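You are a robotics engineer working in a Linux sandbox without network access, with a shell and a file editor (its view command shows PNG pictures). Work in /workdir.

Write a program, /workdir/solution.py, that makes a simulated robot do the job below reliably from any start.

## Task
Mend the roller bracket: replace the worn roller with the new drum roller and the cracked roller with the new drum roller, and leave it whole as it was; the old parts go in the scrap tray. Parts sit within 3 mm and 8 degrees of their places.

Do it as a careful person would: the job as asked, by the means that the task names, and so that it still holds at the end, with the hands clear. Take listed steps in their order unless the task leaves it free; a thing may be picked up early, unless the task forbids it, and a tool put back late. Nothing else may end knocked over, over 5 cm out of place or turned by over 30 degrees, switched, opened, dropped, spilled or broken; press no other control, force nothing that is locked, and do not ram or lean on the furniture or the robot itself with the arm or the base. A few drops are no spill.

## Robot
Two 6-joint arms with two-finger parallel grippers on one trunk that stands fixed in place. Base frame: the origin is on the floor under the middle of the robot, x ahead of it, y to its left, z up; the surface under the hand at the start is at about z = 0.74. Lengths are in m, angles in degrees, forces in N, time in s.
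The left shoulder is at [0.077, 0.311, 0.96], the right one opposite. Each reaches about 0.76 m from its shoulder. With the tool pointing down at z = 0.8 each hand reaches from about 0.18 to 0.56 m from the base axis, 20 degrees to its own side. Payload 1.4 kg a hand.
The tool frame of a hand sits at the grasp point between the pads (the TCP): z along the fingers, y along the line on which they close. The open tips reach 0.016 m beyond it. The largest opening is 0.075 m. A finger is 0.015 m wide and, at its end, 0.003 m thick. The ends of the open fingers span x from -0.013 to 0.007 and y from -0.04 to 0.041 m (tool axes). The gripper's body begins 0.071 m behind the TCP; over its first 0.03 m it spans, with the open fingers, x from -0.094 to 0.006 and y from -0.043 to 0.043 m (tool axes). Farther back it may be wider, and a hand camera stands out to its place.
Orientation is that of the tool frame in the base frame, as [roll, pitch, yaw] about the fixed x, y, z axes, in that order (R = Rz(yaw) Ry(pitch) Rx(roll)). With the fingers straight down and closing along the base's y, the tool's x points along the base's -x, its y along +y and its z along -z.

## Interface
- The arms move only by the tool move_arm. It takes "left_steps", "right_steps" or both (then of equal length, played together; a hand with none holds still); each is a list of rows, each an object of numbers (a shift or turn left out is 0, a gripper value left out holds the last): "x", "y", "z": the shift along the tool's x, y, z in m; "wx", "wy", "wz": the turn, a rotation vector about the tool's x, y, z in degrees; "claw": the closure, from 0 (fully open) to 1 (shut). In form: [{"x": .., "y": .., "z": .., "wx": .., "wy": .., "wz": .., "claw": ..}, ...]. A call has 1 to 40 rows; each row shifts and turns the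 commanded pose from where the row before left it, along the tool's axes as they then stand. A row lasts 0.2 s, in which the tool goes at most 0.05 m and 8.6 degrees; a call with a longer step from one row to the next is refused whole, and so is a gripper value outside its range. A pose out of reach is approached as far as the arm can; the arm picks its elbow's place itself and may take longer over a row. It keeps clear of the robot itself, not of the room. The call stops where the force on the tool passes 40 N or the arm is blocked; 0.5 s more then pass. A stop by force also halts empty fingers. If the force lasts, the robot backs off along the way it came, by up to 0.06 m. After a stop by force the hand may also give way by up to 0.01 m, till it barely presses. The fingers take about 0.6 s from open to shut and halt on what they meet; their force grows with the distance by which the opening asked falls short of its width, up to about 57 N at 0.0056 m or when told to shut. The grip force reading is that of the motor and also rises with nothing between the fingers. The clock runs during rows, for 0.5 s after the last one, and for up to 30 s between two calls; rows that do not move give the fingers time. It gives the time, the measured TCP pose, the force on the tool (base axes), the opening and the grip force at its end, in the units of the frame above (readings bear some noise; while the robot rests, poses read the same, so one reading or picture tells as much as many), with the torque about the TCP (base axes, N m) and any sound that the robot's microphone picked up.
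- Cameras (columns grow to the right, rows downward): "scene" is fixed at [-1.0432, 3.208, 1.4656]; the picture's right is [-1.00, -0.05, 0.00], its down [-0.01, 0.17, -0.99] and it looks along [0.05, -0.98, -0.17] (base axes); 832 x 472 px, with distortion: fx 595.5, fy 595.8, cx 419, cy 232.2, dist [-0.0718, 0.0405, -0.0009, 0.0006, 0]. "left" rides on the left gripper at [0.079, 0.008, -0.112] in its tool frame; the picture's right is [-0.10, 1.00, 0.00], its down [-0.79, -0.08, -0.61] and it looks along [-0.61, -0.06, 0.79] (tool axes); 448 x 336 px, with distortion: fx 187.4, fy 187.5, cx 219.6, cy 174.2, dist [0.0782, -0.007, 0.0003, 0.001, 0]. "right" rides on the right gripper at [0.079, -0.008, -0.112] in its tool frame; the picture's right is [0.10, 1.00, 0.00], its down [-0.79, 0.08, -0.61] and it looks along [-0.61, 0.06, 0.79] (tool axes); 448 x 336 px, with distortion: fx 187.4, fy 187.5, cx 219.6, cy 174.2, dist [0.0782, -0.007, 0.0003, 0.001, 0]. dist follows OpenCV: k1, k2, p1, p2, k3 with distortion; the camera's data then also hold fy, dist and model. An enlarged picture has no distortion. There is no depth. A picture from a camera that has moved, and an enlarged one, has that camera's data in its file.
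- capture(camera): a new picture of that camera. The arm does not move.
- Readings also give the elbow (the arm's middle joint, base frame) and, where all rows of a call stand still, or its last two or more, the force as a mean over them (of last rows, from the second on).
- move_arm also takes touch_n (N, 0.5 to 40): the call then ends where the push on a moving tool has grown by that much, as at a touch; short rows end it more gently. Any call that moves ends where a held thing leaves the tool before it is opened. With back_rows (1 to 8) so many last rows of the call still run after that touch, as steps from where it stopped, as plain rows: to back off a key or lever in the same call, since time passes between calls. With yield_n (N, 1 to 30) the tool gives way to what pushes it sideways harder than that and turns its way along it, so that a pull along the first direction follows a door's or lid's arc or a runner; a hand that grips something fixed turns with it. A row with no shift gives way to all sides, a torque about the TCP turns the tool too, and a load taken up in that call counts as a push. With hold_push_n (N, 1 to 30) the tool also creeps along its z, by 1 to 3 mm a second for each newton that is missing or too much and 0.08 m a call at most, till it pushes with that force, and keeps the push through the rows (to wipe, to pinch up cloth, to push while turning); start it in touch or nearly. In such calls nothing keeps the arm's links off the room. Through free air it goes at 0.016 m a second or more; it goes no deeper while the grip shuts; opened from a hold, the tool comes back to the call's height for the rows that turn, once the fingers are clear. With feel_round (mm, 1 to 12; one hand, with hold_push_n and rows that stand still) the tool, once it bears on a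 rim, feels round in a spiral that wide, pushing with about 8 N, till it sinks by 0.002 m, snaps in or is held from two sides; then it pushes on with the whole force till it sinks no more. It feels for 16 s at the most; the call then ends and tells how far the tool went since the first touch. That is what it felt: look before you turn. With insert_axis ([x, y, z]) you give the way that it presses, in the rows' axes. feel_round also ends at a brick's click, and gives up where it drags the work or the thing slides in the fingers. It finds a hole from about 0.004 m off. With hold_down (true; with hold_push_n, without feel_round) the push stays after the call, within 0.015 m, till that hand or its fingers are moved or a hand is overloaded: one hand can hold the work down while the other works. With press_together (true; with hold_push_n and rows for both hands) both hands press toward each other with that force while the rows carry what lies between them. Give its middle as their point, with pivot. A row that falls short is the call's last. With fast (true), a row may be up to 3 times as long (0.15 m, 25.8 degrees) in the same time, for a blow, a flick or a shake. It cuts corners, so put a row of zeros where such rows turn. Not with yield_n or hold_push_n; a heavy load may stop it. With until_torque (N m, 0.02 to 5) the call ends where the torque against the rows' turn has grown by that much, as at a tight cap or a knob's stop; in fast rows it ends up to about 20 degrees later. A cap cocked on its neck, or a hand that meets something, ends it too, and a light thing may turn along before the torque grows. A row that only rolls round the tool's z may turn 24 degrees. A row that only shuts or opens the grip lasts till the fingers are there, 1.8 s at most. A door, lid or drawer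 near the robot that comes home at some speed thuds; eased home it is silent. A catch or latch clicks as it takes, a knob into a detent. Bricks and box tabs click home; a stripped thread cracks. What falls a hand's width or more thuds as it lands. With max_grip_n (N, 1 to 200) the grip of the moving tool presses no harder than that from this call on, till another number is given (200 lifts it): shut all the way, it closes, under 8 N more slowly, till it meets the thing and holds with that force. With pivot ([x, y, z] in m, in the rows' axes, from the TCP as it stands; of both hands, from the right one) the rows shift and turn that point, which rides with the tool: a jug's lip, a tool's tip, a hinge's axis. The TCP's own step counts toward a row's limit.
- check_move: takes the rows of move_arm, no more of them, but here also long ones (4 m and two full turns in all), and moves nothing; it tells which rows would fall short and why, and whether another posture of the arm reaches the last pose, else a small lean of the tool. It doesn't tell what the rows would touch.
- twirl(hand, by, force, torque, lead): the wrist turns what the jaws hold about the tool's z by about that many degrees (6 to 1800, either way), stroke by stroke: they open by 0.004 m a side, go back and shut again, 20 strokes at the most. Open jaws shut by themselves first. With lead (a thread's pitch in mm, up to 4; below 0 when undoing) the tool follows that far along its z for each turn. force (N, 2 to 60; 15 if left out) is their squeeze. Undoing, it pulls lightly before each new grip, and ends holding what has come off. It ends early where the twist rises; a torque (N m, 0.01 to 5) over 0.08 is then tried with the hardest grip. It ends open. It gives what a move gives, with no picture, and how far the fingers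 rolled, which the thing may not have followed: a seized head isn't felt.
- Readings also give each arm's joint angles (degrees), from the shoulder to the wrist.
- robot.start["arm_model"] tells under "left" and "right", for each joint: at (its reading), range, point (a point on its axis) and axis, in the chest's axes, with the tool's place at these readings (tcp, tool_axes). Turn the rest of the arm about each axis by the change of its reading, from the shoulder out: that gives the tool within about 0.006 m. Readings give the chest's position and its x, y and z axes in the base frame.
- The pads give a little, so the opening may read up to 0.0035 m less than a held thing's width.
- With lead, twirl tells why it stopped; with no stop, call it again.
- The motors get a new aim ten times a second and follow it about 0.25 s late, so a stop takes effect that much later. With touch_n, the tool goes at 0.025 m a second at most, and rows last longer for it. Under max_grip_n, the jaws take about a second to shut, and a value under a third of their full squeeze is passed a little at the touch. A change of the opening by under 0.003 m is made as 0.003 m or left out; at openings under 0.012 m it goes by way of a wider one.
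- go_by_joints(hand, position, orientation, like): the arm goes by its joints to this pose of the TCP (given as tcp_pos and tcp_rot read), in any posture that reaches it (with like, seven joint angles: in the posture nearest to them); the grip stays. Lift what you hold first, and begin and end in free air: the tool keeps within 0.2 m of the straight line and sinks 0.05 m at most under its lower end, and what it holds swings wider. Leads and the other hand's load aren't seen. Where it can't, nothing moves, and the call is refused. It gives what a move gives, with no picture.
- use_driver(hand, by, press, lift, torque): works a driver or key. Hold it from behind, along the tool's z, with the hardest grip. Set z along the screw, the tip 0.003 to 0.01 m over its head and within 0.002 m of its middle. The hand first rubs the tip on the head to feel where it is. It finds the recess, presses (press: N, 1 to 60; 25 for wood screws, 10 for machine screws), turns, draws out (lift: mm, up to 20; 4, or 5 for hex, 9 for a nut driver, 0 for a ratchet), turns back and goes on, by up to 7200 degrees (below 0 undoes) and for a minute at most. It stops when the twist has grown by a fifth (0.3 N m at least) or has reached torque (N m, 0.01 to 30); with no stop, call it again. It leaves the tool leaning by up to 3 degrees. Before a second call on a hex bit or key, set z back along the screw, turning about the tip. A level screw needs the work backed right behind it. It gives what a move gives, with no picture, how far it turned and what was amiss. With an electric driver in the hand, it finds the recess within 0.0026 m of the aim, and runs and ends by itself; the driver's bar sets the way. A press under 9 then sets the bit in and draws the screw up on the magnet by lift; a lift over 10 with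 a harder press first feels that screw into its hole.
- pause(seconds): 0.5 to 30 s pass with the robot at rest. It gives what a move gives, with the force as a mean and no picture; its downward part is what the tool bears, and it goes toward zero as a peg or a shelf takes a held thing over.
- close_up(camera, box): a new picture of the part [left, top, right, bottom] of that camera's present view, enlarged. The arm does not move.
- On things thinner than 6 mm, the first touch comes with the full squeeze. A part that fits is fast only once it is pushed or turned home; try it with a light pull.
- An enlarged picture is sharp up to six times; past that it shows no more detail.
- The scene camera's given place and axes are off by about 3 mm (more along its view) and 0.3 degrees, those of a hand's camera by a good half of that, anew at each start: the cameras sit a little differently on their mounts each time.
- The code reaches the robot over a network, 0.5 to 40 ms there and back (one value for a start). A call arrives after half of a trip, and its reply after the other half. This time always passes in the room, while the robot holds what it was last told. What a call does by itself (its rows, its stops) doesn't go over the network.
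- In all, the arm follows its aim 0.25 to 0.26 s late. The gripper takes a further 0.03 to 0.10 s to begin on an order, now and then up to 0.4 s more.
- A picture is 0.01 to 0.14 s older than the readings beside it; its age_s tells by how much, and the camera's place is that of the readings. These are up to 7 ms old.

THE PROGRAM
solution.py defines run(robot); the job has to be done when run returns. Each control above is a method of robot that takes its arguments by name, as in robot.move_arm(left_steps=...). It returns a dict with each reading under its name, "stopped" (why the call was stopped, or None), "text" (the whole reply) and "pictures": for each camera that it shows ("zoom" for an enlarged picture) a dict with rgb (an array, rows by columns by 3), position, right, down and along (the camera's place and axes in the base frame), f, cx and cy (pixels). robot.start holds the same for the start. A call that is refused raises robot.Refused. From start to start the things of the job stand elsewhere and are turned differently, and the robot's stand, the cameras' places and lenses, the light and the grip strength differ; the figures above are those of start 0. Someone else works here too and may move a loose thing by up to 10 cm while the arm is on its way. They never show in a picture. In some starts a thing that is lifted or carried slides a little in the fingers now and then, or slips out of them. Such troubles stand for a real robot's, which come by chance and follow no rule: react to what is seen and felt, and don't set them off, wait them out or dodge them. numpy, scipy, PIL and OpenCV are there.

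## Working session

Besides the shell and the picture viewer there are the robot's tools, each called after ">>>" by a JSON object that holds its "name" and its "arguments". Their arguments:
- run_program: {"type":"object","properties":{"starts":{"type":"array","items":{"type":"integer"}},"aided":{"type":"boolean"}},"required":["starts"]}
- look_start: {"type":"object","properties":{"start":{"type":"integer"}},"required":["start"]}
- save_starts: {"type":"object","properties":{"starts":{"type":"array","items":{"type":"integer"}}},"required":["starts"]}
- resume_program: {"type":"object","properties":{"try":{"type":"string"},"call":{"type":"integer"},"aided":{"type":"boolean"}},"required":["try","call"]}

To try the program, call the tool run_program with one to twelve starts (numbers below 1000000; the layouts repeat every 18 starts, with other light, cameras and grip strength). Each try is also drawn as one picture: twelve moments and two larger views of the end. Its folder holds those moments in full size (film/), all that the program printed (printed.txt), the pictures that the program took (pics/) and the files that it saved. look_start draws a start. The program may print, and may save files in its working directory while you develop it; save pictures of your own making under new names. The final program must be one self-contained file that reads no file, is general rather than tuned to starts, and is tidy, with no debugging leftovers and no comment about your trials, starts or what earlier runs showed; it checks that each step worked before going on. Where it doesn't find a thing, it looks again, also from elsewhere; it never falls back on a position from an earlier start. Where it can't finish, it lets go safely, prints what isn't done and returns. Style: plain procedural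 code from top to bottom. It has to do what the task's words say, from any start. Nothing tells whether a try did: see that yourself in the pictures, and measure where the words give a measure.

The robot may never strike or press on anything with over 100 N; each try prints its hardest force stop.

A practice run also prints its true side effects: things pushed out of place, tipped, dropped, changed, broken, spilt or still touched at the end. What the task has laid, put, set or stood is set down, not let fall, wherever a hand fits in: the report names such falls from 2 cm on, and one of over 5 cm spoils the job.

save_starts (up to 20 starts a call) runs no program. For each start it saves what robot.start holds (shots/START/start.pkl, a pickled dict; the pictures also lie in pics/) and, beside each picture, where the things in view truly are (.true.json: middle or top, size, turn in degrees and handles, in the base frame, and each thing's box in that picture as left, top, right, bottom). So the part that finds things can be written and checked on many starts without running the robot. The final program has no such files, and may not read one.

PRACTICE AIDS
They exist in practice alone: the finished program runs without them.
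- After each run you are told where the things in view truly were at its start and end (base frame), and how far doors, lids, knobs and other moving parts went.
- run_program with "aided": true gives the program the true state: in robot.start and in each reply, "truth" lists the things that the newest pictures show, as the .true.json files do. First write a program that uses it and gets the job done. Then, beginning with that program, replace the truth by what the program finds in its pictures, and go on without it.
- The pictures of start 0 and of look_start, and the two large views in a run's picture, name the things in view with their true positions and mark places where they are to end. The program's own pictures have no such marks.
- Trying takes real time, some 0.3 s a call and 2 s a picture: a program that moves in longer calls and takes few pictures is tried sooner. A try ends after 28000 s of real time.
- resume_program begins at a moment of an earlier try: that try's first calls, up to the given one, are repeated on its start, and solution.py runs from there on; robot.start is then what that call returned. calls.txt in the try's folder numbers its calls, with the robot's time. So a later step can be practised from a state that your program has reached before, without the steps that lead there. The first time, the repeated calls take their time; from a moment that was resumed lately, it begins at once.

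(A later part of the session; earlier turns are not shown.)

>>> {"name": "run_program", "arguments": {"starts": [47,51,54,57,58,59,60,61], "aided": true}}

```text
start 47: the program ran to its end; ended at 842 s after 535 calls; force stops 0; side effects: dr worn r was dropped, not set down; picture: runs/033_start47/film.png
truly, at the start (base frame, m): roller bracket middle [0.356, 0.092, 0.777], turned -99.0 degrees; drum roller middle [0.447, 0.356, 0.761], turned -92.0 degrees; brass spacer middle [0.389, 0.213, 0.798], turned -99.0 degrees; idler pulley middle [0.341, 0.094, 0.778], turned -99.0 degrees; brass spacer middle [0.341, 0.094, 0.798], turned -99.0 degrees; drum roller middle [0.541, 0.353, 0.761], turned -92.0 degrees; brass spacer middle [0.352, -0.034, 0.798], turned -99.0 degrees; roller clip middle [0.393, 0.213, 0.807], turned -99.0 degrees; roller clip middle [0.344, 0.093, 0.807], turned -99.0 degrees; roller clip middle [0.355, -0.035, 0.807], turned -99.0 degrees; worn roller middle [0.389, 0.213, 0.778], turned -99.0 degrees; cracked roller middle [0.352, -0.034, 0.778], turned -99.0 degrees; scrap top [0.492, -0.223, 0.744], turned -83.0 degrees; scrap tray middle [0.492, -0.223, 0.755], turned -83.0 degrees; spares tray middle [0.494, 0.355, 0.746], turned -92.0 degrees; cone tray middle [0.385, -0.165, 0.581], turned -90.0 degrees
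truly, at the end (base frame, m): roller bracket middle [0.357, 0.096, 0.777], turned -98.0 degrees; drum roller middle [0.389, 0.217, 0.778], turned -122.0 degrees; idler pulley middle [0.341, 0.098, 0.778], turned -98.0 degrees; brass spacer middle [0.341, 0.098, 0.798], turned -99.0 degrees; drum roller middle [0.353, -0.03, 0.778], turned -139.0 degrees; brass spacer middle [0.353, -0.03, 0.798], turned -108.0 degrees; roller clip middle [0.345, 0.097, 0.807], turned -98.0 degrees; roller clip middle [0.356, -0.031, 0.807], turned -97.0 degrees; worn roller middle [0.53, -0.223, 0.761], turned -150.0 degrees; cracked roller middle [0.427, -0.246, 0.761], turned 97.0 degrees; scrap top [0.492, -0.223, 0.744], turned -83.0 degrees; teal towel middle [0.493, -0.463, 0.76], its own corners [[0.414, -0.48, 0.743], [0.518, -0.387, 0.744], [0.629, -0.487, 0.743], [0.43, -0.562, 0.745]], 31% lying open; spares tray middle [0.494, 0.355, 0.746], turned -92.0 degrees; scrap tray middle [0.492, -0.223, 0.755], turned -83.0 degrees
                                                                                                                                                                                                                                                                                                                                                                                                                                                                                                                                                                                                                                                                                                                                                                                                                                                                                                                                                                                                                                                                                                                                                                                                                                                                                                                                                                                                               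                                                                                                                                                                                                                                                                                                                                                                                                                                                                                                                                                                                                                                                                                                                                                                                                                                                                                                                                                                                                                                                                                                                                                                
calls 535 real 3128

start 51: the program ran to its end; ended at 927 s after 890 calls; force stops 0; side effects: none; picture: runs/033_start51/film.png
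truly, at the start (base frame, m): roller bracket middle [0.413, 0.017, 0.777], turned -85.0 degrees; drum roller middle [0.448, 0.305, 0.761], turned -90.0 degrees; brass spacer middle [0.418, 0.143, 0.798], turned -85.0 degrees; idler pulley middle [0.398, 0.016, 0.778], turned -85.0 degrees; brass spacer middle [0.398, 0.016, 0.798], turned -85.0 degrees; drum roller middle [0.542, 0.305, 0.761], turned -90.0 degrees; brass spacer middle [0.438, -0.106, 0.798], turned -85.0 degrees; roller clip middle [0.421, 0.143, 0.807], turned -85.0 degrees; roller clip middle [0.401, 0.016, 0.807], turned -85.0 degrees; roller clip middle [0.441, -0.106, 0.807], turned -85.0 degrees; worn roller middle [0.418, 0.143, 0.778], turned -85.0 degrees; cracked roller middle [0.438, -0.106, 0.778], turned -85.0 degrees; scrap top [0.495, -0.25, 0.744], turned -90.0 degrees; scrap tray middle [0.495, -0.25, 0.755], turned -90.0 degrees; spares tray middle [0.495, 0.305, 0.746], turned -90.0 degrees
truly, at the end (base frame, m): roller bracket middle [0.413, 0.017, 0.777], turned -85.0 degrees; drum roller middle [0.417, 0.143, 0.778], turned -106.0 degrees; idler pulley middle [0.398, 0.016, 0.778], turned -84.0 degrees; brass spacer middle [0.398, 0.016, 0.798], turned -84.0 degrees; thrust washer middle [0.438, -0.106, 0.759], turned -86.0 degrees; drum roller middle [0.542, 0.305, 0.761], turned -90.0 degrees; brass spacer middle [0.321, -0.091, 0.743], turned -71.0 degrees; roller clip middle [0.421, 0.143, 0.807], turned -86.0 degrees; roller clip middle [0.401, 0.016, 0.807], turned -85.0 degrees; roller clip middle [0.341, -0.166, 0.744], turned -100.0 degrees; worn roller middle [0.441, -0.242, 0.761], turned -134.0 degrees; cracked roller middle [0.457, -0.302, 0.772], turned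 164.0 degrees; teal towel middle [0.493, -0.513, 0.76], its own corners [[0.414, -0.53, 0.743], [0.519, -0.437, 0.744], [0.629, -0.536, 0.743], [0.43, -0.612, 0.745]], 31% lying open; spares tray middle [0.495, 0.305, 0.746], turned -90.0 degrees; scrap tray middle [0.495, -0.25, 0.755], turned -90.0 degrees
                                                                                                                                                                                                                                                                                                                                                                                                                                                                                                                                                                                                                                                                                                                                                                                                                                                                                                                                                                                                                                                                                                                                                                                                                                                                                                                                                                                                                                                                                                                                                                                                                                                                                                                                                                                                                                                                                                                                                                                                                                                                                                                                                                         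                                                                                                                                                                                                                                                                                                                                                                                                      
calls 890 real 2457

start 54: the program ran to its end; ended at 776 s after 529 calls; force stops 0; side effects: none; picture: runs/033_start54/film.png
truly, at the start (base frame, m): roller bracket middle [0.467, 0.048, 0.777], turned -107.0 degrees; drum roller middle [0.448, 0.305, 0.761], turned -90.0 degrees; idler pulley middle [0.453, 0.052, 0.778], turned -107.0 degrees; brass spacer middle [0.453, 0.052, 0.798], turned -107.0 degrees; drum roller middle [0.542, 0.305, 0.761], turned -90.0 degrees; brass spacer middle [0.445, -0.076, 0.798], turned -107.0 degrees; roller clip middle [0.456, 0.051, 0.807], turned -107.0 degrees; roller clip middle [0.448, -0.077, 0.807], turned -107.0 degrees; worn roller middle [0.518, 0.163, 0.778], turned -107.0 degrees; cracked roller middle [0.445, -0.076, 0.778], turned -107.0 degrees; scrap top [0.5, -0.235, 0.744], turned -89.0 degrees; teal towel middle [0.493, -0.513, 0.76], its own corners [[0.414, -0.53, 0.743], [0.518, -0.437, 0.744], [0.629, -0.537, 0.743], [0.43, -0.612, 0.745]], 31% lying open; spares tray middle [0.495, 0.305, 0.746], turned -90.0 degrees; scrap tray middle [0.5, -0.235, 0.755], turned -89.0 degrees
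truly, at the end (base frame, m): roller bracket middle [0.467, 0.048, 0.777], turned -107.0 degrees; drum roller middle [0.518, 0.163, 0.778], turned -120.0 degrees; brass spacer middle [0.448, 0.156, 0.748], turned -112.0 degrees; idler pulley middle [0.452, 0.052, 0.778], turned -108.0 degrees; brass spacer middle [0.452, 0.052, 0.798], turned -108.0 degrees; thrust washer middle [0.444, -0.076, 0.759], turned -104.0 degrees; drum roller middle [0.444, -0.076, 0.778], turned -138.0 degrees; brass spacer middle [0.444, -0.076, 0.798], turned -109.0 degrees; roller clip middle [0.521, 0.162, 0.807], turned -106.0 degrees; roller clip middle [0.456, 0.051, 0.807], turned -107.0 degrees; roller clip middle [0.448, -0.077, 0.807], turned -107.0 degrees; worn roller middle [0.541, -0.239, 0.761], turned -115.0 degrees; cracked roller middle [0.46, -0.24, 0.761], turned -118.0 degrees; scrap top [0.5, -0.235, 0.744], turned -89.0 degrees; teal towel middle [0.493, -0.513, 0.76], its own corners [[0.414, -0.53, 0.743], [0.518, -0.437, 0.744], [0.629, -0.537, 0.743], [0.43, -0.612, 0.745]], 31% lying open; spares tray middle [0.495, 0.305, 0.746], turned -90.0 degrees
                                                                                                                                                                                                                                                                                                                                                                                                                                                                                                                                                                                                                                                                                                                                                                                                                                                                                                                                                                                                                                                                                                                                                                                                                                                                  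                                                                                                                                                                                                                                                                                                                                                                                                                                                                                                                                                                                                                                                                                                                                                                                                                                                                                                                                                                                                                                                                                                                                                                                                                                                                                                             
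calls 529 real 2571

start 57: the program ran to its end; ended at 608 s after 416 calls; force stops 0; side effects: none; picture: runs/033_start57/film.png
truly, at the start (base frame, m): roller bracket middle [0.403, 0.027, 0.777], turned -59.0 degrees; drum roller middle [0.499, 0.298, 0.761], turned -90.0 degrees; brass spacer middle [0.352, 0.142, 0.798], turned -59.0 degrees; idler pulley middle [0.39, 0.019, 0.778], turned -59.0 degrees; brass spacer middle [0.39, 0.019, 0.798], turned -59.0 degrees; drum roller middle [0.593, 0.299, 0.761], turned -90.0 degrees; brass spacer middle [0.48, -0.073, 0.798], turned -59.0 degrees; roller clip middle [0.355, 0.144, 0.807], turned -59.0 degrees; roller clip middle [0.393, 0.021, 0.807], turned -59.0 degrees; roller clip middle [0.483, -0.071, 0.807], turned -59.0 degrees; worn roller middle [0.352, 0.142, 0.778], turned -59.0 degrees; cracked roller middle [0.48, -0.073, 0.778], turned -59.0 degrees; scrap top [0.545, -0.25, 0.744], turned -90.0 degrees; scrap tray middle [0.545, -0.25, 0.755], turned -90.0 degrees; spares tray middle [0.546, 0.298, 0.746], turned -90.0 degrees
truly, at the end (base frame, m): roller bracket middle [0.403, 0.027, 0.777], turned -59.0 degrees; drum roller middle [0.351, 0.141, 0.778], turned -101.0 degrees; brass spacer middle [0.351, 0.142, 0.798], turned -58.0 degrees; idler pulley middle [0.39, 0.019, 0.778], turned -58.0 degrees; brass spacer middle [0.39, 0.019, 0.798], turned -58.0 degrees; drum roller middle [0.593, 0.299, 0.761], turned -90.0 degrees; brass spacer middle [0.48, -0.073, 0.798], turned -59.0 degrees; roller clip middle [0.399, 0.145, 0.766], turned -101.0 degrees; roller clip middle [0.392, 0.021, 0.807], turned -59.0 degrees; roller clip middle [0.483,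 -0.071, 0.807], turned -59.0 degrees; worn roller middle [0.581, -0.247, 0.761], turned -109.0 degrees; cracked roller middle [0.48, -0.073, 0.778], turned -59.0 degrees; scrap top [0.545, -0.25, 0.744], turned -90.0 degrees; teal towel middle [0.543, -0.513, 0.76], its own corners [[0.464, -0.53, 0.743], [0.569, -0.437, 0.744], [0.679, -0.536, 0.743], [0.48, -0.612, 0.745]], 31% lying open; spares tray middle [0.546, 0.298, 0.746], turned -90.0 degrees; scrap tray middle [0.545, -0.25, 0.755], turned -90.0 degrees
                                                                                                                                                                                                                                                                                                                                                                                                                                                                                                                                                                                                                                                                                                                                                                                                                                                                                                                                                                                                                                                                                                                                                                                                                                                                                                                                                                                                                                                                                                                                                                                                                                                                                                                                                                                                                                                                                                                                                      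                                                                                                                                                                                                                                                                                                                                                                                                                                                                                                                                                                                                                         
calls 416 real 1658

start 58: the program ran to its end; ended at 1106 s after 1006 calls; force stops 0; side effects: none; picture: runs/033_start58/film.png
truly, at the start (base frame, m): roller bracket middle [0.474, 0.112, 0.777], turned -39.0 degrees; drum roller middle [0.558, 0.358, 0.761], turned -86.0 degrees; brass spacer middle [0.387, 0.203, 0.798], turned -39.0 degrees; idler pulley middle [0.464, 0.1, 0.778], turned -39.0 degrees; brass spacer middle [0.464, 0.1, 0.798], turned -39.0 degrees; drum roller middle [0.652, 0.364, 0.761], turned -86.0 degrees; roller clip middle [0.389, 0.205, 0.807], turned -39.0 degrees; roller clip middle [0.466, 0.103, 0.807], turned -39.0 degrees; roller clip middle [0.582, 0.046, 0.807], turned -39.0 degrees; worn roller middle [0.387, 0.203, 0.778], turned -39.0 degrees; cracked roller middle [0.58, 0.044, 0.778], turned -39.0 degrees; scrap top [0.592, -0.25, 0.744], turned -94.0 degrees; spares tray middle [0.605, 0.361, 0.746], turned -86.0 degrees; scrap tray middle [0.592, -0.25, 0.755], turned -94.0 degrees
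truly, at the end (base frame, m): roller bracket middle [0.474, 0.112, 0.777], turned -39.0 degrees; drum roller middle [0.386, 0.202, 0.778], turned -86.0 degrees; idler pulley middle [0.464, 0.1, 0.778], turned -38.0 degrees; brass spacer middle [0.464, 0.1, 0.798], turned -38.0 degrees; thrust washer middle [0.581, 0.045, 0.759], turned -40.0 degrees; drum roller middle [0.597, 0.116, 0.763], turned -85.0 degrees; brass spacer middle [0.44, -0.002, 0.743], turned -70.0 degrees; roller clip middle [0.467, 0.103, 0.807], turned -39.0 degrees; roller clip middle [0.501, -0.037, 0.744], turned -28.0 degrees; worn roller middle [0.62, -0.251, 0.761], turned -123.0 degrees; cracked roller middle [0.529, -0.241, 0.761], turned -59.0 degrees; scrap top [0.592, -0.25, 0.744], turned -94.0 degrees; teal towel middle [0.593, -0.463, 0.76], its own corners [[0.514, -0.48, 0.743], [0.618, -0.387, 0.744], [0.729, -0.487, 0.743], [0.53, -0.562, 0.745]], 31% lying open; spares tray middle [0.605, 0.361, 0.746], turned -86.0 degrees; scrap tray middle [0.592, -0.25, 0.755], turned -94.0 degrees
                                                                                                                                                                                                                                                                                                                                                                                                                                                                                                                                                                                                                                                                                                                                                                                                                                                                                                                                                                                                                                                                                                                                                                                                                                                                                                                                                     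                                                                                                                                                                                                                                                                                                                                                                                                                                                                                                                                                                                                                                                                                                                                                                                                                                                                                                                                                                                                                                                                                                                                                                                                                         
calls 1006 real 2806

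start 59: the program ran to its end; ended at 702 s after 481 calls; force stops 0; side effects: none; picture: runs/033_start59/film.png
truly, at the start (base frame, m): roller bracket middle [0.393, 0.041, 0.777], turned -124.0 degrees; drum roller middle [0.453, 0.307, 0.761], turned -92.0 degrees; brass spacer middle [0.476, 0.136, 0.798], turned -124.0 degrees; idler pulley middle [0.381, 0.049, 0.778], turned -124.0 degrees; brass spacer middle [0.381, 0.049, 0.798], turned -124.0 degrees; drum roller middle [0.547, 0.304, 0.761], turned -92.0 degrees; brass spacer middle [0.335, -0.071, 0.798], turned -124.0 degrees; roller clip middle [0.479, 0.134, 0.807], turned -124.0 degrees; roller clip middle [0.383, 0.048, 0.807], turned -124.0 degrees; roller clip middle [0.338, -0.073, 0.807], turned -124.0 degrees; worn roller middle [0.476, 0.136, 0.778], turned -124.0 degrees; cracked roller middle [0.335, -0.071, 0.778], turned -124.0 degrees; scrap top [0.525, -0.286, 0.744], turned -86.0 degrees; scrap tray middle [0.525, -0.286, 0.755], turned -86.0 degrees; spares tray middle [0.5, 0.305, 0.746], turned -92.0 degrees
truly, at the end (base frame, m): roller bracket middle [0.392, 0.041, 0.777], turned -125.0 degrees; drum roller middle [0.476, 0.135, 0.778], turned -109.0 degrees; brass spacer middle [0.476, 0.136, 0.798], turned -124.0 degrees; idler pulley middle [0.38, 0.05, 0.778], turned -125.0 degrees; brass spacer middle [0.379, 0.05, 0.798], turned -125.0 degrees; thrust washer middle [0.332, -0.069, 0.759], turned -125.0 degrees; drum roller middle [0.332, -0.07, 0.778], turned -140.0 degrees; brass spacer middle [0.332, -0.069, 0.798], turned -135.0 degrees; roller clip middle [0.478, 0.133, 0.807], turned -123.0 degrees; roller clip middle [0.382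, 0.048, 0.807], turned -125.0 degrees; roller clip middle [0.335, -0.072, 0.807], turned -126.0 degrees; worn roller middle [0.56, -0.294, 0.761], turned 114.0 degrees; cracked roller middle [0.474, -0.292, 0.761], turned -128.0 degrees; scrap top [0.525, -0.286, 0.744], turned -86.0 degrees; teal towel middle [0.493, -0.513, 0.76], its own corners [[0.414, -0.53, 0.743], [0.519, -0.437, 0.744], [0.629, -0.536, 0.743], [0.43, -0.612, 0.745]], 31% lying open; spares tray middle [0.5, 0.305, 0.746], turned -92.0 degrees
                                                                                                                                                                                                                                                                                                                                                                                                                                                                                                                                                                                                                                                                                                                                                                                                                                                                                                                                                                                                                                                                                                                                                                                                                                                                                                                                                                                                                                                                                                                                                                                                                                                                                                                                                                                                                                                                                                                                                   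                                                                                                                                                                                                                                                                                                                                                                                                                                                                                                                                                                                                                            
calls 481 real 2227

start 60: the program ran to its end; ended at 826 s after 586 calls; force stops 0; side effects: none; picture: runs/033_start60/film.png
truly, at the start (base frame, m): roller bracket middle [0.469, 0.038, 0.777], turned -94.0 degrees; drum roller middle [0.452, 0.312, 0.761], turned -93.0 degrees; brass spacer middle [0.492, 0.162, 0.798], turned -94.0 degrees; idler pulley middle [0.453, 0.039, 0.778], turned -94.0 degrees; brass spacer middle [0.453, 0.039, 0.798], turned -94.0 degrees; drum roller middle [0.546, 0.307, 0.761], turned -93.0 degrees; brass spacer middle [0.474, -0.088, 0.798], turned -94.0 degrees; roller clip middle [0.495, 0.162, 0.807], turned -94.0 degrees; roller clip middle [0.456, 0.039, 0.807], turned -94.0 degrees; roller clip middle [0.478, -0.088, 0.807], turned -94.0 degrees; worn roller middle [0.492, 0.162, 0.778], turned -94.0 degrees; cracked roller middle [0.474, -0.088, 0.778], turned -94.0 degrees; scrap top [0.491, -0.241, 0.744], turned -82.0 degrees; scrap tray middle [0.491, -0.241, 0.755], turned -82.0 degrees; spares tray middle [0.499, 0.31, 0.746], turned -93.0 degrees
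truly, at the end (base frame, m): roller bracket middle [0.469, 0.038, 0.777], turned -94.0 degrees; drum roller middle [0.492, 0.161, 0.778], turned -128.0 degrees; brass spacer middle [0.492, 0.162, 0.798], turned -92.0 degrees; idler pulley middle [0.453, 0.039, 0.778], turned -94.0 degrees; brass spacer middle [0.453, 0.039, 0.798], turned -94.0 degrees; thrust washer middle [0.475, -0.088, 0.759], turned -93.0 degrees; drum roller middle [0.475, -0.088, 0.778], turned -138.0 degrees; brass spacer middle [0.475, -0.088, 0.798], turned -91.0 degrees; roller clip middle [0.495, 0.161, 0.807], turned -95.0 degrees; roller clip middle [0.457, 0.039, 0.807], turned -94.0 degrees; roller clip middle [0.478, -0.088, 0.807], turned -93.0 degrees; worn roller middle [0.496, -0.246, 0.761], turned -168.0 degrees; cracked roller middle [0.431, -0.251, 0.761], turned -110.0 degrees; scrap top [0.491, -0.241, 0.744], turned -82.0 degrees; teal towel middle [0.493, -0.513, 0.76], its own corners [[0.414, -0.53, 0.743], [0.519, -0.437, 0.744], [0.629, -0.536, 0.743], [0.43, -0.612, 0.745]], 31% lying open; spares tray middle [0.499, 0.31, 0.746], turned -93.0 degrees
                                                                                                                                                                                                                                                                                                                                                                                                                                                                                                                                                                                                                                                                                                                                                                                                                                                                                                                                                                                                                                                                                                                                                                                                                                                                        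                                                                                                                                                                                                                                                                                                                                                                                                                                                                                                                                                                                                                                                                                                                                                                                                                                                                                                                                                                                                                                                                                                                                                                                                                                                                                                       
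calls 586 real 2618

start 61: the program ran to its end; ended at 906 s after 621 calls; force stops 0; side effects: none; picture: runs/033_start61/film.png
truly, at the start (base frame, m): roller bracket middle [0.511, 0.029, 0.777], turned -92.0 degrees; drum roller middle [0.448, 0.305, 0.761], turned -90.0 degrees; brass spacer middle [0.53, 0.153, 0.798], turned -92.0 degrees; idler pulley middle [0.495, 0.029, 0.778], turned -92.0 degrees; brass spacer middle [0.495, 0.029, 0.798], turned -92.0 degrees; drum roller middle [0.542, 0.305, 0.761], turned -90.0 degrees; brass spacer middle [0.521, -0.097, 0.798], turned -92.0 degrees; roller clip middle [0.533, 0.153, 0.807], turned -92.0 degrees; roller clip middle [0.499, 0.029, 0.807], turned -92.0 degrees; roller clip middle [0.524, -0.097, 0.807], turned -92.0 degrees; worn roller middle [0.53, 0.153, 0.778], turned -92.0 degrees; cracked roller middle [0.521, -0.097, 0.778], turned -92.0 degrees; scrap tray middle [0.498, -0.263, 0.755], turned -92.0 degrees; spares tray middle [0.495, 0.305, 0.746], turned -90.0 degrees
truly, at the end (base frame, m): roller bracket middle [0.511, 0.029, 0.777], turned -92.0 degrees; drum roller middle [0.53, 0.153, 0.778], turned -123.0 degrees; brass spacer middle [0.53, 0.154, 0.798], turned -97.0 degrees; idler pulley middle [0.496, 0.03, 0.778], turned -92.0 degrees; brass spacer middle [0.496, 0.03, 0.798], turned -92.0 degrees; drum roller middle [0.522, -0.096, 0.778], turned -162.0 degrees; brass spacer middle [0.522, -0.096, 0.798], turned -99.0 degrees; roller clip middle [0.528, 0.151, 0.807], turned -33.0 degrees; roller clip middle [0.499, 0.029, 0.807], turned -92.0 degrees; roller clip middle [0.525, -0.096, 0.807], turned -91.0 degrees; worn roller middle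 [0.535, -0.263, 0.761], turned -175.0 degrees; cracked roller middle [0.447, -0.262, 0.761], turned 147.0 degrees; scrap top [0.498, -0.263, 0.744], turned -92.0 degrees; teal towel middle [0.493, -0.513, 0.76], its own corners [[0.414, -0.53, 0.743], [0.518, -0.437, 0.744], [0.629, -0.537, 0.743], [0.43, -0.612, 0.745]], 31% lying open; spares tray middle [0.495, 0.305, 0.746], turned -90.0 degrees; scrap tray middle [0.498, -0.263, 0.755], turned -92.0 degrees
                                                                                                                                                                                                                                                                                                                                                                                                                                                                                                                                                                                                                                                                                                                                                                                                                                                                                                                                                                                                                                                                                                                                                                                                                                                                                                                                                                                                                                                                                                                                                                                                                                                                                                                                                                                                                                                                                                                                                                                                            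                                                                                                                                                                                                                                                                                                                                                                                                                                                                                                                                                                   
calls 621 real 3016
```

```bash
cd /workdir && ls runs | tail -12 && wc -l src/*.py && cat src/s8*.py
```

```text
032_start55
032_start56
032_start63
032_start66
033_start47
033_start51
033_start54
033_start57
033_start58
033_start59
033_start60
033_start61
   88 src/s1_geometry.py
  234 src/s2_arm.py
  259 src/s3_vision.py
   86 src/s4_models.py
  228 src/s5_survey.py
  292 src/s6_plan.py
  428 src/s7_handle.py
  115 src/s8_job.py
 1730 total
# ------------------------------------------------------------------------------------ the job

def holder(world, part):
    return next((hand for hand in world["hands"] if hand["held"] is part), None)


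def recover(world, part, afresh):
    """After a mishap get the hands clear, and find the part unless it is still held.  A part that
    is to be taken afresh is laid down."""
    for hand in sorted(world["hands"], key=lambda hand: -where(hand)[2, 3]):
        if hand["held"] is part and (part["on_bracket"] is not None or has_lost(hand)):
            part["pose"] = upright((*held_pose(hand)[:2, 3], TABLE))
            hand["held"] = None
        jaws(hand, hand["width"] + 0.02 if hand["held"] is None else 0)
        if where(hand)[2, 3] < TABLE + 0.11:
            glide(hand, [raised(where(hand), TABLE + 0.12 - where(hand)[2, 3])], 0.008, free=False)
        if where(hand)[2, 3] < TABLE + 0.1:
            raise Trouble(f"the {hand['name']} hand is caught")
        reset_aim(hand)
        if hand["held"] is None:
            park(world, hand)
    hand = holder(world, part)
    if hand is None:
        find(world, part)
    else:
        find_bracket(world, hand)
        if afresh:
            set_down(world, hand, spot_on_table(world, hand))


def has_arrived(part, to):
    """Whether the part is at its place.  A clip on its shaft is not trusted: it may not have snapped."""
    if part["on_bracket"] is not None:
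        return to == part["shaft"] and part["kind"] != "clip"
    return part["scrapped"] or (to == "aside" and part["pose"] is not None and part["pose"][2, 3] == TABLE)


def advance(world, part, to):
    """Take the part one stage towards its place.  Tells whether it has got there."""
    target = None
    if to == "tray":
        spots, costs = tray_spots(world, part)
        target = upright(spots[np.argmin(costs + spots[:, 0] / 0.02)])
    elif to != "aside":
        target = world["bracket"] @ seat(SHAFTS[to], SEATS[part["kind"]])
    hand, relay = holder(world, part), False
    if hand is None:
        hand, grip, relay = plan_route(world, part, target)
        park(world, hand["other"])
        (pull_off if part["kind"] == "clip" and part["on_bracket"] is not None else lift)(world, hand, part, grip)
        check_held(hand)
    elif target is not None:
        relay = best_setting(world, hand, part, part["grip"], target)[1] is None
    if relay or to == "aside":
        set_down(world, hand, spot_on_table(world, hand, hand["other"] if relay else None))
    elif to == "tray":
        scrap(world, hand)
    else:
        fit_on(world, hand, to)
    return not relay


def bring(world, part, to):
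    """Bring a part "aside" on the table, to the scrap "tray" or onto the shaft of that number."""
    mishaps, upset = 0, False
    for _ in range(10):
        try:
            if upset:
                recover(world, part, mishaps % 2 == 0)
                upset = False
            if has_arrived(part, to) or advance(world, part, to):
                return
        except Trouble as trouble:
            print(f"Trying again: {trouble}.")
            mishaps, upset = mishaps + 1, True
    raise Trouble(f"the {part['name']} could not be brought to its place")


def replace_roller(world, shaft):
    clip, spacer, old = (part for part in world["parts"] if part["shaft"] == shaft)
    spares = [part for part in world["parts"] if part["shaft"] is None]
    new = min(spares, key=lambda part: part["pose"][0, 3])
    for part, to in ((clip, "aside"), (spacer, "aside"), (old, "tray"), (new, shaft), (spacer, shaft), (clip, shaft)):
        bring(world, part, to)


def stand_clear(world):
    """Lay down whatever is still held and take both hands away."""
    for hand in world["hands"]:
        try:
            if hand["held"] is not None:
                set_down(world, hand, spot_on_table(world, hand))
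        except Trouble as trouble:
            print(f"Trouble in laying a part down: {trouble}.")
        try:
            park(world, hand)
        except Trouble as trouble:
            print(f"The {hand['name']} hand is not clear: {trouble}.")


def run(robot):
    left, right = make_hand(robot, "left"), make_hand(robot, "right")
    left["other"], right["other"] = right, left
    world = dict(hands=[left, right], bracket=None, tray=None, bare=None, parts=[])
    olds = ["worn roller", "cracked roller"]
    for shaft, old in enumerate(olds):
        world["parts"] += [make_part(name, shaft=shaft) for name in ("clip", "spacer", old)]
    try:
        survey(world)
        for shaft in range(len(SHAFTS)):
            replace_roller(world, shaft)
            olds.pop(0)
    except Trouble as trouble:
        print(f"Not done: replacing the {' and the '.join(olds)}, because {trouble}.")
    stand_clear(world)
```

```bash
cd /workdir && cat src/s7*.py
```

```text
# ------------------------------------------------------------------------------------ looking

def adopt(hand, pose, height, level):
    """Take a fitted pose of something that stands upright at this height: its lean and its rise
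    are errors of the hand's readings.  Gives the thing's pose."""
    if level:
        turn = np.cross(pose[:3, 2], UP)
        pose = turned_about(pose, turn, where(hand)[:3, 3])
        hand["tilt"] = spin(turn) @ hand["tilt"]
    hand["shift"] = hand["shift"] + UP * (height - pose[2, 3])
    return upright((*pose[:2, 3], height), yaw_of(pose))


def screens_in(world, hand, view, part=None):
    """The solids in the view that may hide the part (or, with no part, the bracket)."""
    screens = list(view["screens"])
    if norm(gap(where(hand["other"]), where(hand))[:3]) < 0.3:
        screens += [solid(apply(where(hand["other"]), corners)) for corners in gripper_corners(hand["other"]["width"])]
    others = [(other, other["pose"]) for other in loose_parts(world) if other is not part]
    if hand["held"] is not None and hand["held"] is not part:
        others.append((hand["held"], view["tool"] @ inv(hand["held"]["grip"])))
    for other, pose in others:
        screens += placed(SHAPES[other["kind"]], pose)["solids"]
    if part is not None:
        screens += placed(bracket_shape(world), world["bracket"])["solids"]
    return screens


def see_bracket(world, hand, view, reach, lean=1.5):
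    """Bring the bracket's pose and the hand's tilt, which is in doubt by lean degrees, up to date.
    Tells whether the bracket was seen."""
    shape, prior = bracket_shape(world), world["bracket"]
    screens = screens_in(world, hand, view)
    starts = [prior] + sweep(view, shape, [prior], reach, 7, 3)
    pose, score = best_fit(view, shape, starts, (8, 8, 6, lean, lean, 3), screens, (6, 4, 3, 2, 1.5, 1.2))
    if score < SEEN:
        return False
    world["bracket"] = adopt(hand, pose, TABLE, True)
    aim_view(hand, view)
    return True


def see_loose(world, hand, part, view, reach):
    """Bring a loose part's pose up to date.  Tells whether it was seen."""
    shape, prior = SHAPES[part["kind"]], part["pose"]
    big = part["kind"] == "roller"
    turns = (-12, 0, 12) if part["kind"] == "clip" else (0,)
    starts = [prior] + sweep(view, shape, [prior @ upright(yaw=yaw) for yaw in turns], reach, 7, 3)
    leeway = (8, 8, 6, 1.2, 1.2, 0.1) if big else (6, 6, 2.5, 0.5, 0.5, 12 if len(turns) > 1 else 0.1)
    pose, score = best_fit(view, shape, starts, leeway, screens_in(world, hand, view, part), (6, 4, 3, 2, 1.5, 1.2))
    if score < SEEN:
        return False
    part["pose"] = adopt(hand, pose, prior[2, 3], big)
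    return True


def held_pose(hand):
    return where(hand) @ inv(hand["held"]["grip"])


def has_lost(hand):
    return hand["width"] < 0.6 * hand["held"]["width"]


def see_held(hand):
    """Bring up to date how the part sits in the fingers.  Tells whether it was seen there.
    The picture is not trusted for how far from the camera a small part is."""
    part = hand["held"]
    if has_lost(hand):
        raise Trouble(f"the {part['name']} has slipped out of the fingers")
    prior = frame(where(hand)[:3, :3] @ part["first grip"][:3, :3].T, held_pose(hand)[:3, 3])
    view = take_view(hand, apply(prior, UP * part["height"] / 2), part["radius"] + 0.014)
    ahead = unit(np.cross(view["tool"][:3, 1], prior[:3, 2]))
    own = frame(np.column_stack([ahead, np.cross(prior[:3, 2], ahead), prior[:3, 2]]), prior[:3, 3])
    shape = placed(SHAPES[part["kind"]], inv(own) @ prior)
    starts = [own @ frame(place=(x * MM, 0, z * MM))
              for x, z in ((0, 0), (3, 0), (-3, 0), (0, -3), (0, 3), (-4, -5), (0, -8))]
    pose, score = best_fit(view, shape, starts, (3, 1, 2, 1, 4, 3 if part["kind"] == "clip" else 0.1),
                           view["screens"], (5, 3, 2, 1.5, 1.2))
    if score < 0.75 * SEEN:
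        return False
    pose = pose @ inv(own) @ prior
    if part["kind"] != "roller":
        sight = unit(apply(pose, UP * part["height"] / 2) - view["frame"][:3, 3])
        pose = raised(pose, gap(prior, pose)[:3] @ sight, sight)
    part["grip"] = inv(pose) @ view["tool"]
    return True


def see_tray(world, hand):
    """Bring the pose of the scrap tray and of what lies in it up to date.  Tells by how much."""
    old, view = world["tray"], take_view(hand)
    pose = search_tray([view], 0.1, old, screens_in(world, hand, view))
    if pose is None:
        raise Trouble("the scrap tray was not seen")
    for part in world["parts"]:
        if part["scrapped"]:
            part["pose"] = pose @ inv(old) @ part["pose"]
    world["tray"] = pose
    return norm(gap(pose, old)[:3])


def shows_on_shaft(world, hand, part, view):
    """Whether the view shows the part where it belongs on its shaft."""
    shape, pose = SHAPES[part["kind"]], pose_of(world, part)
    found, score = fit(view, shape, pose, pose, (1, 1, 2, 1, 1, 5), screens_in(world, hand, view), (3, 2, 1.5, 1.2))
    return score > SEEN and norm(gap(found, pose)[:3]) < 0.003


def shows_washer(world, hand, shaft):
    """Whether the red thrust washer lies on its seat under the roller that the hand has raised."""
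    foot = seat(SHAFTS[shaft], 0)
    view = take_view(hand, apply(world["bracket"] @ foot, UP * 0.02), 0.07)
    see_bracket(world, hand, view, 0.006, 0.5)
    washer, plate = (tone_on(view, FRAME, world["bracket"], apply(foot, ring[:, :3]), screens_in(world, hand, view))
                     for ring in (circle(10, SEATS["roller"]), circle(26, PLATE / MM)))
    return washer[1] - plate[1] > 0.5


def look(world, hand, part, reach):
    """Look closely at a part where it is believed to be."""
    pose = pose_of(world, part)
    if part["on_bracket"] is not None:
        view = take_view(hand, np.array([*pose[:2, 3], TABLE + 0.035]), 0.075)
        seen = see_bracket(world, hand, view, reach)
    else:
        view = take_view(hand, apply(pose, UP * part["height"] / 2), part["radius"] + reach + 0.008)
        seen = see_loose(world, hand, part, view, reach)
    if not seen:
        raise Trouble(f"the {part['name']} is not where it was")
    return view


def lookouts(world, centre):
    """Hands and their poses for looking at the table about centre, the most telling first."""
    found = []
    for hand in world["hands"]:
        for x, y in ((0, 0), (-0.1, 0), (0.1, 0), (0, 0.13), (0, -0.13)):
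            tip = np.array([max(centre[0] + x, 0.32), centre[1] + y, TABLE + 0.2])
            reach = tip[:2] - hand["points"][0, :2]
            tip[:2] -= reach * max(0, 1 - 0.44 / norm(reach))
            pose = stance(tip, np.degrees(np.arctan2(reach[1], reach[0])), 8)
            if strain(hand, pose, OPENING, obstacles(world), 0.01) < np.inf:
                found.append((np.hypot(x, y) + 0.3 * norm(reach), hand, pose))
    return [entry[1:] for entry in sorted(found, key=lambda entry: entry[0])[:6]]


def search_part(world, hand, part):
    """Scan the table under the hand for a loose part, piece by piece.  Tells whether it was found."""
    shape, clip = SHAPES[part["kind"]], part["kind"] == "clip"
    old = part["kind"] == "roller" and part["name"] != "new roller"
    others = [other for other in loose_parts(world) if other is not part]
    best = 1.1 * SEEN
    for x in (-0.075, 0.01, 0.095):
        for y in (-0.1, 0, 0.1):
            centre = np.array([*where(hand)[:2, 3] + (x, y), TABLE + TRAY_FLOOR / 2])
            view = take_view(hand, centre, 0.06 + part["radius"])
            starts = [upright(centre, yaw) for yaw in (range(0, 120, 15) if clip else (0,))]
            screens = screens_in(world, hand, view, part)
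            pose, score = best_fit(view, shape, sweep(view, shape, starts, 0.06, 5, 4),
                                   (8, 8, 6, 1, 1, 10 if clip else 0.1), screens)
            if score > best and all(norm(gap(pose, other["pose"])[:2]) > other["radius"] for other in others):
                if part["kind"] != "roller" or is_blue(view, pose) != old:
                    best = score
                    part.update(pose=upright((*pose[:2, 3], floor_at(world, pose[:3, 3])), yaw_of(pose)),
                                on_bracket=None, known={}, scrapped=old and is_scrapped(view, pose, screens))
    return best > 1.1 * SEEN


def relocate_bracket(world, hand):
    """Find the bracket in a whole picture, should someone have moved it.  Tells if it was seen."""
    view = take_view(hand)
    view["screens"] = screens_in(world, hand, view)
    pose, score = search_bracket(world, view, yaw_of(world["bracket"]) + np.arange(-40, 41, 8))
    if score > SEEN:
        world["bracket"] = adopt(hand, pose, TABLE, True)
    return score > SEEN


def find_bracket(world, hand):
    """Make sure of the bracket's place: from where the hand is, or else from its lookouts."""
    if see_bracket(world, hand, take_view(hand), 0.03):
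        return
    for seer, pose in lookouts(world, world["bracket"][:3, 3]):
        if seer is hand:
            travel(world, hand, pose)
            if relocate_bracket(world, hand):
                return
    raise Trouble("the bracket was not found")


def find(world, part):
    """Look for a part that is not where it was believed to be, from one place after another."""
    for hand, pose in lookouts(world, pose_of(world, part)[:3, 3]):
        park(world, hand["other"])
        travel(world, hand, pose)
        if relocate_bracket(world, hand) and part["shaft"] is not None:
            before = part["on_bracket"]
            if before is None:
                part["on_bracket"] = seat(SHAFTS[part["shaft"]], SEATS[part["kind"]])
            view = take_view(hand, np.array([*pose_of(world, part)[:2, 3], TABLE + 0.035]), 0.075)
            if see_bracket(world, hand, view, 0.02) and shows_on_shaft(world, hand, part, view):
                part.update(pose=None, known={})
                return
            part["on_bracket"] = before
        if search_part(world, hand, part):
            return
    raise Trouble(f"the {part['name']} was not found")


# ------------------------------------------------------------------------------------ handling

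def over_shaft(part):
    """How far a part has to rise to be clear of its shaft."""
    return 0 if part["on_bracket"] is None else SHAFT_TOP * MM - part["on_bracket"][2, 3]


def grasp(world, hand, part, grip):
    """Close the fingers on a part, looking at it afresh on the way."""
    def goal(height):
        return raised(pose_of(world, part) @ grip, height)

    over = max(part["height"], over_shaft(part)) - part["above"]
    jaws(hand, part["opening"])
    hand["tilt"], hand["shift"] = part["known"].get(hand["name"], (hand["tilt"], hand["shift"]))
    travel(world, hand, goal(over + 0.035))
    look(world, hand, part, 0.03)
    for _ in range(3):
        glide(hand, [goal(over + 0.02), goal(over + 0.008)], 0.008)
        look(world, hand, part, 0.012)
        settle(hand, goal(over + 0.008), (0.002, 0.004))
        glide(hand, [goal(-0.0005)], 0.005, free=False)
        look(world, hand, part, 0.005)
        settle(hand, goal(0), (0.0016, 0.0014), tries=4)
        if norm(apply(where(hand), TIP) - apply(goal(0), TIP)) < 0.003 + part["height"] / 12:
            break
    else:
        raise Trouble(f"the fingers did not get round the {part['name']}")
    part["grip"] = part["first grip"] = inv(pose_of(world, part)) @ where(hand)
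    jaws(hand, 0)
    if abs(hand["width"] - part["width"] + 0.001) > 0.0035:
        raise Trouble(f"the fingers missed the {part['name']}")


def take_up(hand, part):
    part.update(pose=None, on_bracket=None, known={})
    hand["held"] = part


def check_held(hand):
    if not see_held(hand):
        raise Trouble(f"the {hand['held']['name']} is not in the fingers as it should be")


def let_go(hand, part, rise):
    jaws(hand, part["opening"])
    hand["held"] = None
    glide(hand, [raised(where(hand), rise)], 0.01)


def leave_washer(world, hand, shaft):
    """Raise a roller on its shaft.  If the washer clings to it, rub that off against the shaft."""
    start = where(hand)
    with suppress(Trouble):
        for force, top, turn in ((0, 0, 0), (5, 0.018, 0), (5, 0.048, 45), (7, 0.048, 135), (8, 0.048, 270)):
            if force:
                glide(hand, [raised(start, 0.002)], 0.005, free=False)
                heights = np.arange(0.004, top, 0.002)
                glide(hand, [raised(start, height) for height in heights], 0.001, free=False,
                      pushes=[force * bearing(turn + 45 * index) + UP for index in range(len(heights))])
                jaws(hand, 0)
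            glide(hand, [raised(start, 0.036)], 0.005, free=False)
            if shows_washer(world, hand, shaft):
                return
    hand["held"]["on_bracket"] = seat(SHAFTS[shaft], SEATS["roller"])
    glide(hand, [start], 0.005, free=False)
    raise Trouble("the roller did not come off without its washer")


def lift(world, hand, part, grip):
    """Take a part and draw it straight up, clear of its shaft if it is on one."""
    grasp(world, hand, part, grip)
    clear = raised(where(hand), over_shaft(part) + 0.018)
    on_washer = part["kind"] == "roller" and part["on_bracket"] is not None
    take_up(hand, part)
    if on_washer:
        leave_washer(world, hand, part["shaft"])
    glide(hand, [clear], 0.005, free=False)


def pull_off(world, hand, clip, grip):
    """Pull a clip off its shaft while the other hand holds the bracket down by the idler pulley."""
    helper, pulley = hand["other"], make_part("idler pulley")
    pulley["on_bracket"] = seat(IDLER, SEATS["roller"])
    grasp(world, helper, pulley, plan_steadying(world, helper, pulley, pose_of(world, clip) @ grip))
    steady = helper["joints"]
    weights = np.linspace(0, -holding_push(helper, steady), 8)
    bear(helper, steady, weights[1:])
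    try:
        grasp(world, hand, clip, grip)
        joints, start = hand["joints"], where(hand)
        for force in range(10, 47, 4):
            left = tug(hand, joints, force)
            if where(hand)[2, 3] - start[2, 3] > 0.018 + 0.00045 * left:
                break
        else:
            bear(hand, joints, np.linspace(left, 0, 5))
            raise Trouble("the clip did not come off")
        take_up(hand, clip)
        glide(hand, [raised(start, 0.1)])
    finally:
        bear(helper, steady, weights[-2::-1])
        jaws(helper, pulley["opening"])
    glide(helper, [raised(where(helper), 0.06)], 0.01)
    park(world, helper)


def set_down(world, hand, pose):
    """Stand the held part at pose and let go of it.  Gives the view that shows it standing there."""
    part = hand["held"]
    travel(world, hand, raised(pose @ part["grip"], 0.025))
    see_held(hand)
    if not touch_down(hand, raised(pose @ part["grip"], 0.002), 0.03):
        raise Trouble(f"nothing was felt under the {part['name']}")
    jaws(hand, 0)
    if held_pose(hand)[2, 3] > pose[2, 3] + 0.014:
        world["bare"] = np.minimum(world["bare"], norm(CELLS - pose[:2, 3], axis=2))
        raise Trouble(f"something lies where the {part['name']} was to go")
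    part["pose"] = adopt(hand, held_pose(hand), pose[2, 3], False)
    let_go(hand, part, part["height"] + 0.02)
    view = look(world, hand, part, 0.008)
    part["known"] = {hand["name"]: (hand["tilt"], hand["shift"])}
    return view


def scrap(world, hand):
    """Stand the held roller in the scrap tray, after a look at the tray's near end."""
    part = hand["held"]
    for _ in range(4):
        pose = spot_in_tray(world, hand)
        ends = apply(world["tray"], [(-0.07, 0, 0.085), (0.07, 0, 0.085)])
        pose[:3, 3] = min(ends, key=lambda end: norm(end - hand["points"][0]))
        travel(world, hand, pose @ part["grip"])
        if see_tray(world, hand) < 0.025:
            break
    view = set_down(world, hand, spot_in_tray(world, hand))
    part["scrapped"] = is_scrapped(view, part["pose"], screens_in(world, hand, view, part))
    if not part["scrapped"]:
        raise Trouble(f"the {part['name']} does not stand in the scrap tray")


def press_home(hand):
    """Press the held clip down, harder and harder, till it is heard to snap."""
    joints, left = hand["joints"], 0
    for force in range(6, 39, 4):
        if "snap" not in hand["heard"]:
            left = tug(hand, joints, -hardest_push(hand, joints, force))
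    bear(hand, joints, np.linspace(left, 0, 5))


def over_seat(world, hand, home, height):
    """The tool's pose with the held part at this height over its home on the bracket."""
    return raised(world["bracket"] @ home, height) @ hand["held"]["grip"]


def see_shaft(world, hand, home, reach):
    """Look at the held part and its shaft.  Gives the part's offset from home and the line of sight."""
    check_held(hand)
    view = take_view(hand, apply(world["bracket"], (*home[:2, 3], 0.054)), 0.08)
    if not see_bracket(world, hand, view, reach, 0.6):
        raise Trouble("the bracket is not where it was")
    middle = apply(held_pose(hand), UP * hand["held"]["height"] / 2)
    return gap(held_pose(hand), world["bracket"] @ home)[:3], unit(middle - view["frame"][:3, 3])


def work_down(world, hand, home):
    """Lower the held part from over its shaft to its home.  Where it comes to rest, its place on
    the line of sight is known: it is worked round and round, and on the shaft's tip it is first
    pushed towards the axis."""
    part = hand["held"]
    entry = height = SHAFT_TOP * MM - home[2, 3]
    for force in (4, 5, 7, 10, 13, 13, 0):
        touch_down(hand, over_seat(world, hand, home, height - 0.006), height + 0.004)
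        jaws(hand, 0)
        offset, sight = see_shaft(world, hand, home, 0.008)
        truly = offset - sight * (offset[:2] @ sight[:2]) / (sight[:2] @ sight[:2])
        beside = norm(truly - offset) > 0.014 or norm(truly[:2]) > 0.008
        if "snap" in hand["heard"] or (norm(truly) < 0.0032 and not beside):
            return
        if beside or not force:
            raise Trouble(f"the {part['name']} did not go down the shaft")
        pushes = [min(force, 6) * bearing(yaw) - force * UP for yaw in range(0, 720, 45)]
        if truly[2] > entry - 0.005:
            truly = offset + sight * (entry - offset[2]) / sight[2]
            pushes[:8] = [-share * force * unit(truly * [1, 1, 0]) - 3 * UP for share in np.linspace(0, 0.8, 8)]
        part["grip"] = inv(frame(place=truly - offset) @ held_pose(hand)) @ where(hand)
        glide(hand, [over_seat(world, hand, home, truly[2] - 0.002)] * len(pushes), free=False, pushes=pushes)
        height = gap(where(hand), over_seat(world, hand, home, 0))[2]


def fit_on(world, hand, shaft):
    """Put the held part on a shaft, down to its seat, and press it home if it is a clip."""
    part = hand["held"]
    part["shaft"] = shaft
    pose = best_setting(world, hand, part, part["grip"], world["bracket"] @ seat(SHAFTS[shaft], SEATS[part["kind"]]))[1]
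    if pose is None:
        raise Trouble(f"the shaft is out of reach with the {part['name']}")
    home = inv(world["bracket"]) @ pose
    entry = SHAFT_TOP * MM - home[2, 3]

    travel(world, hand, over_seat(world, hand, home, entry + 0.028))
    see_bracket(world, hand, take_view(hand), 0.03)
    see_shaft(world, hand, home, 0.03)
    glide(hand, [over_seat(world, hand, home, entry + height) for height in (0.016, 0.006)], 0.005)
    see_shaft(world, hand, home, 0.008)
    settle(hand, over_seat(world, hand, home, entry + 0.005), (0.0008, 0.003), inv(part["grip"])[:3, 3])
    hand["heard"] = ""
    work_down(world, hand, home)
    if part["kind"] == "clip":
        press_home(hand)
    part["on_bracket"] = home
    let_go(hand, part, entry + 0.02)
    if not shows_on_shaft(world, hand, part, look(world, hand, part, 0.008)):
        raise Trouble(f"the {part['name']} does not show on its seat")
    if part["kind"] == "clip" and "snap" not in hand["heard"]:
        raise Trouble("the clip did not snap home")
```

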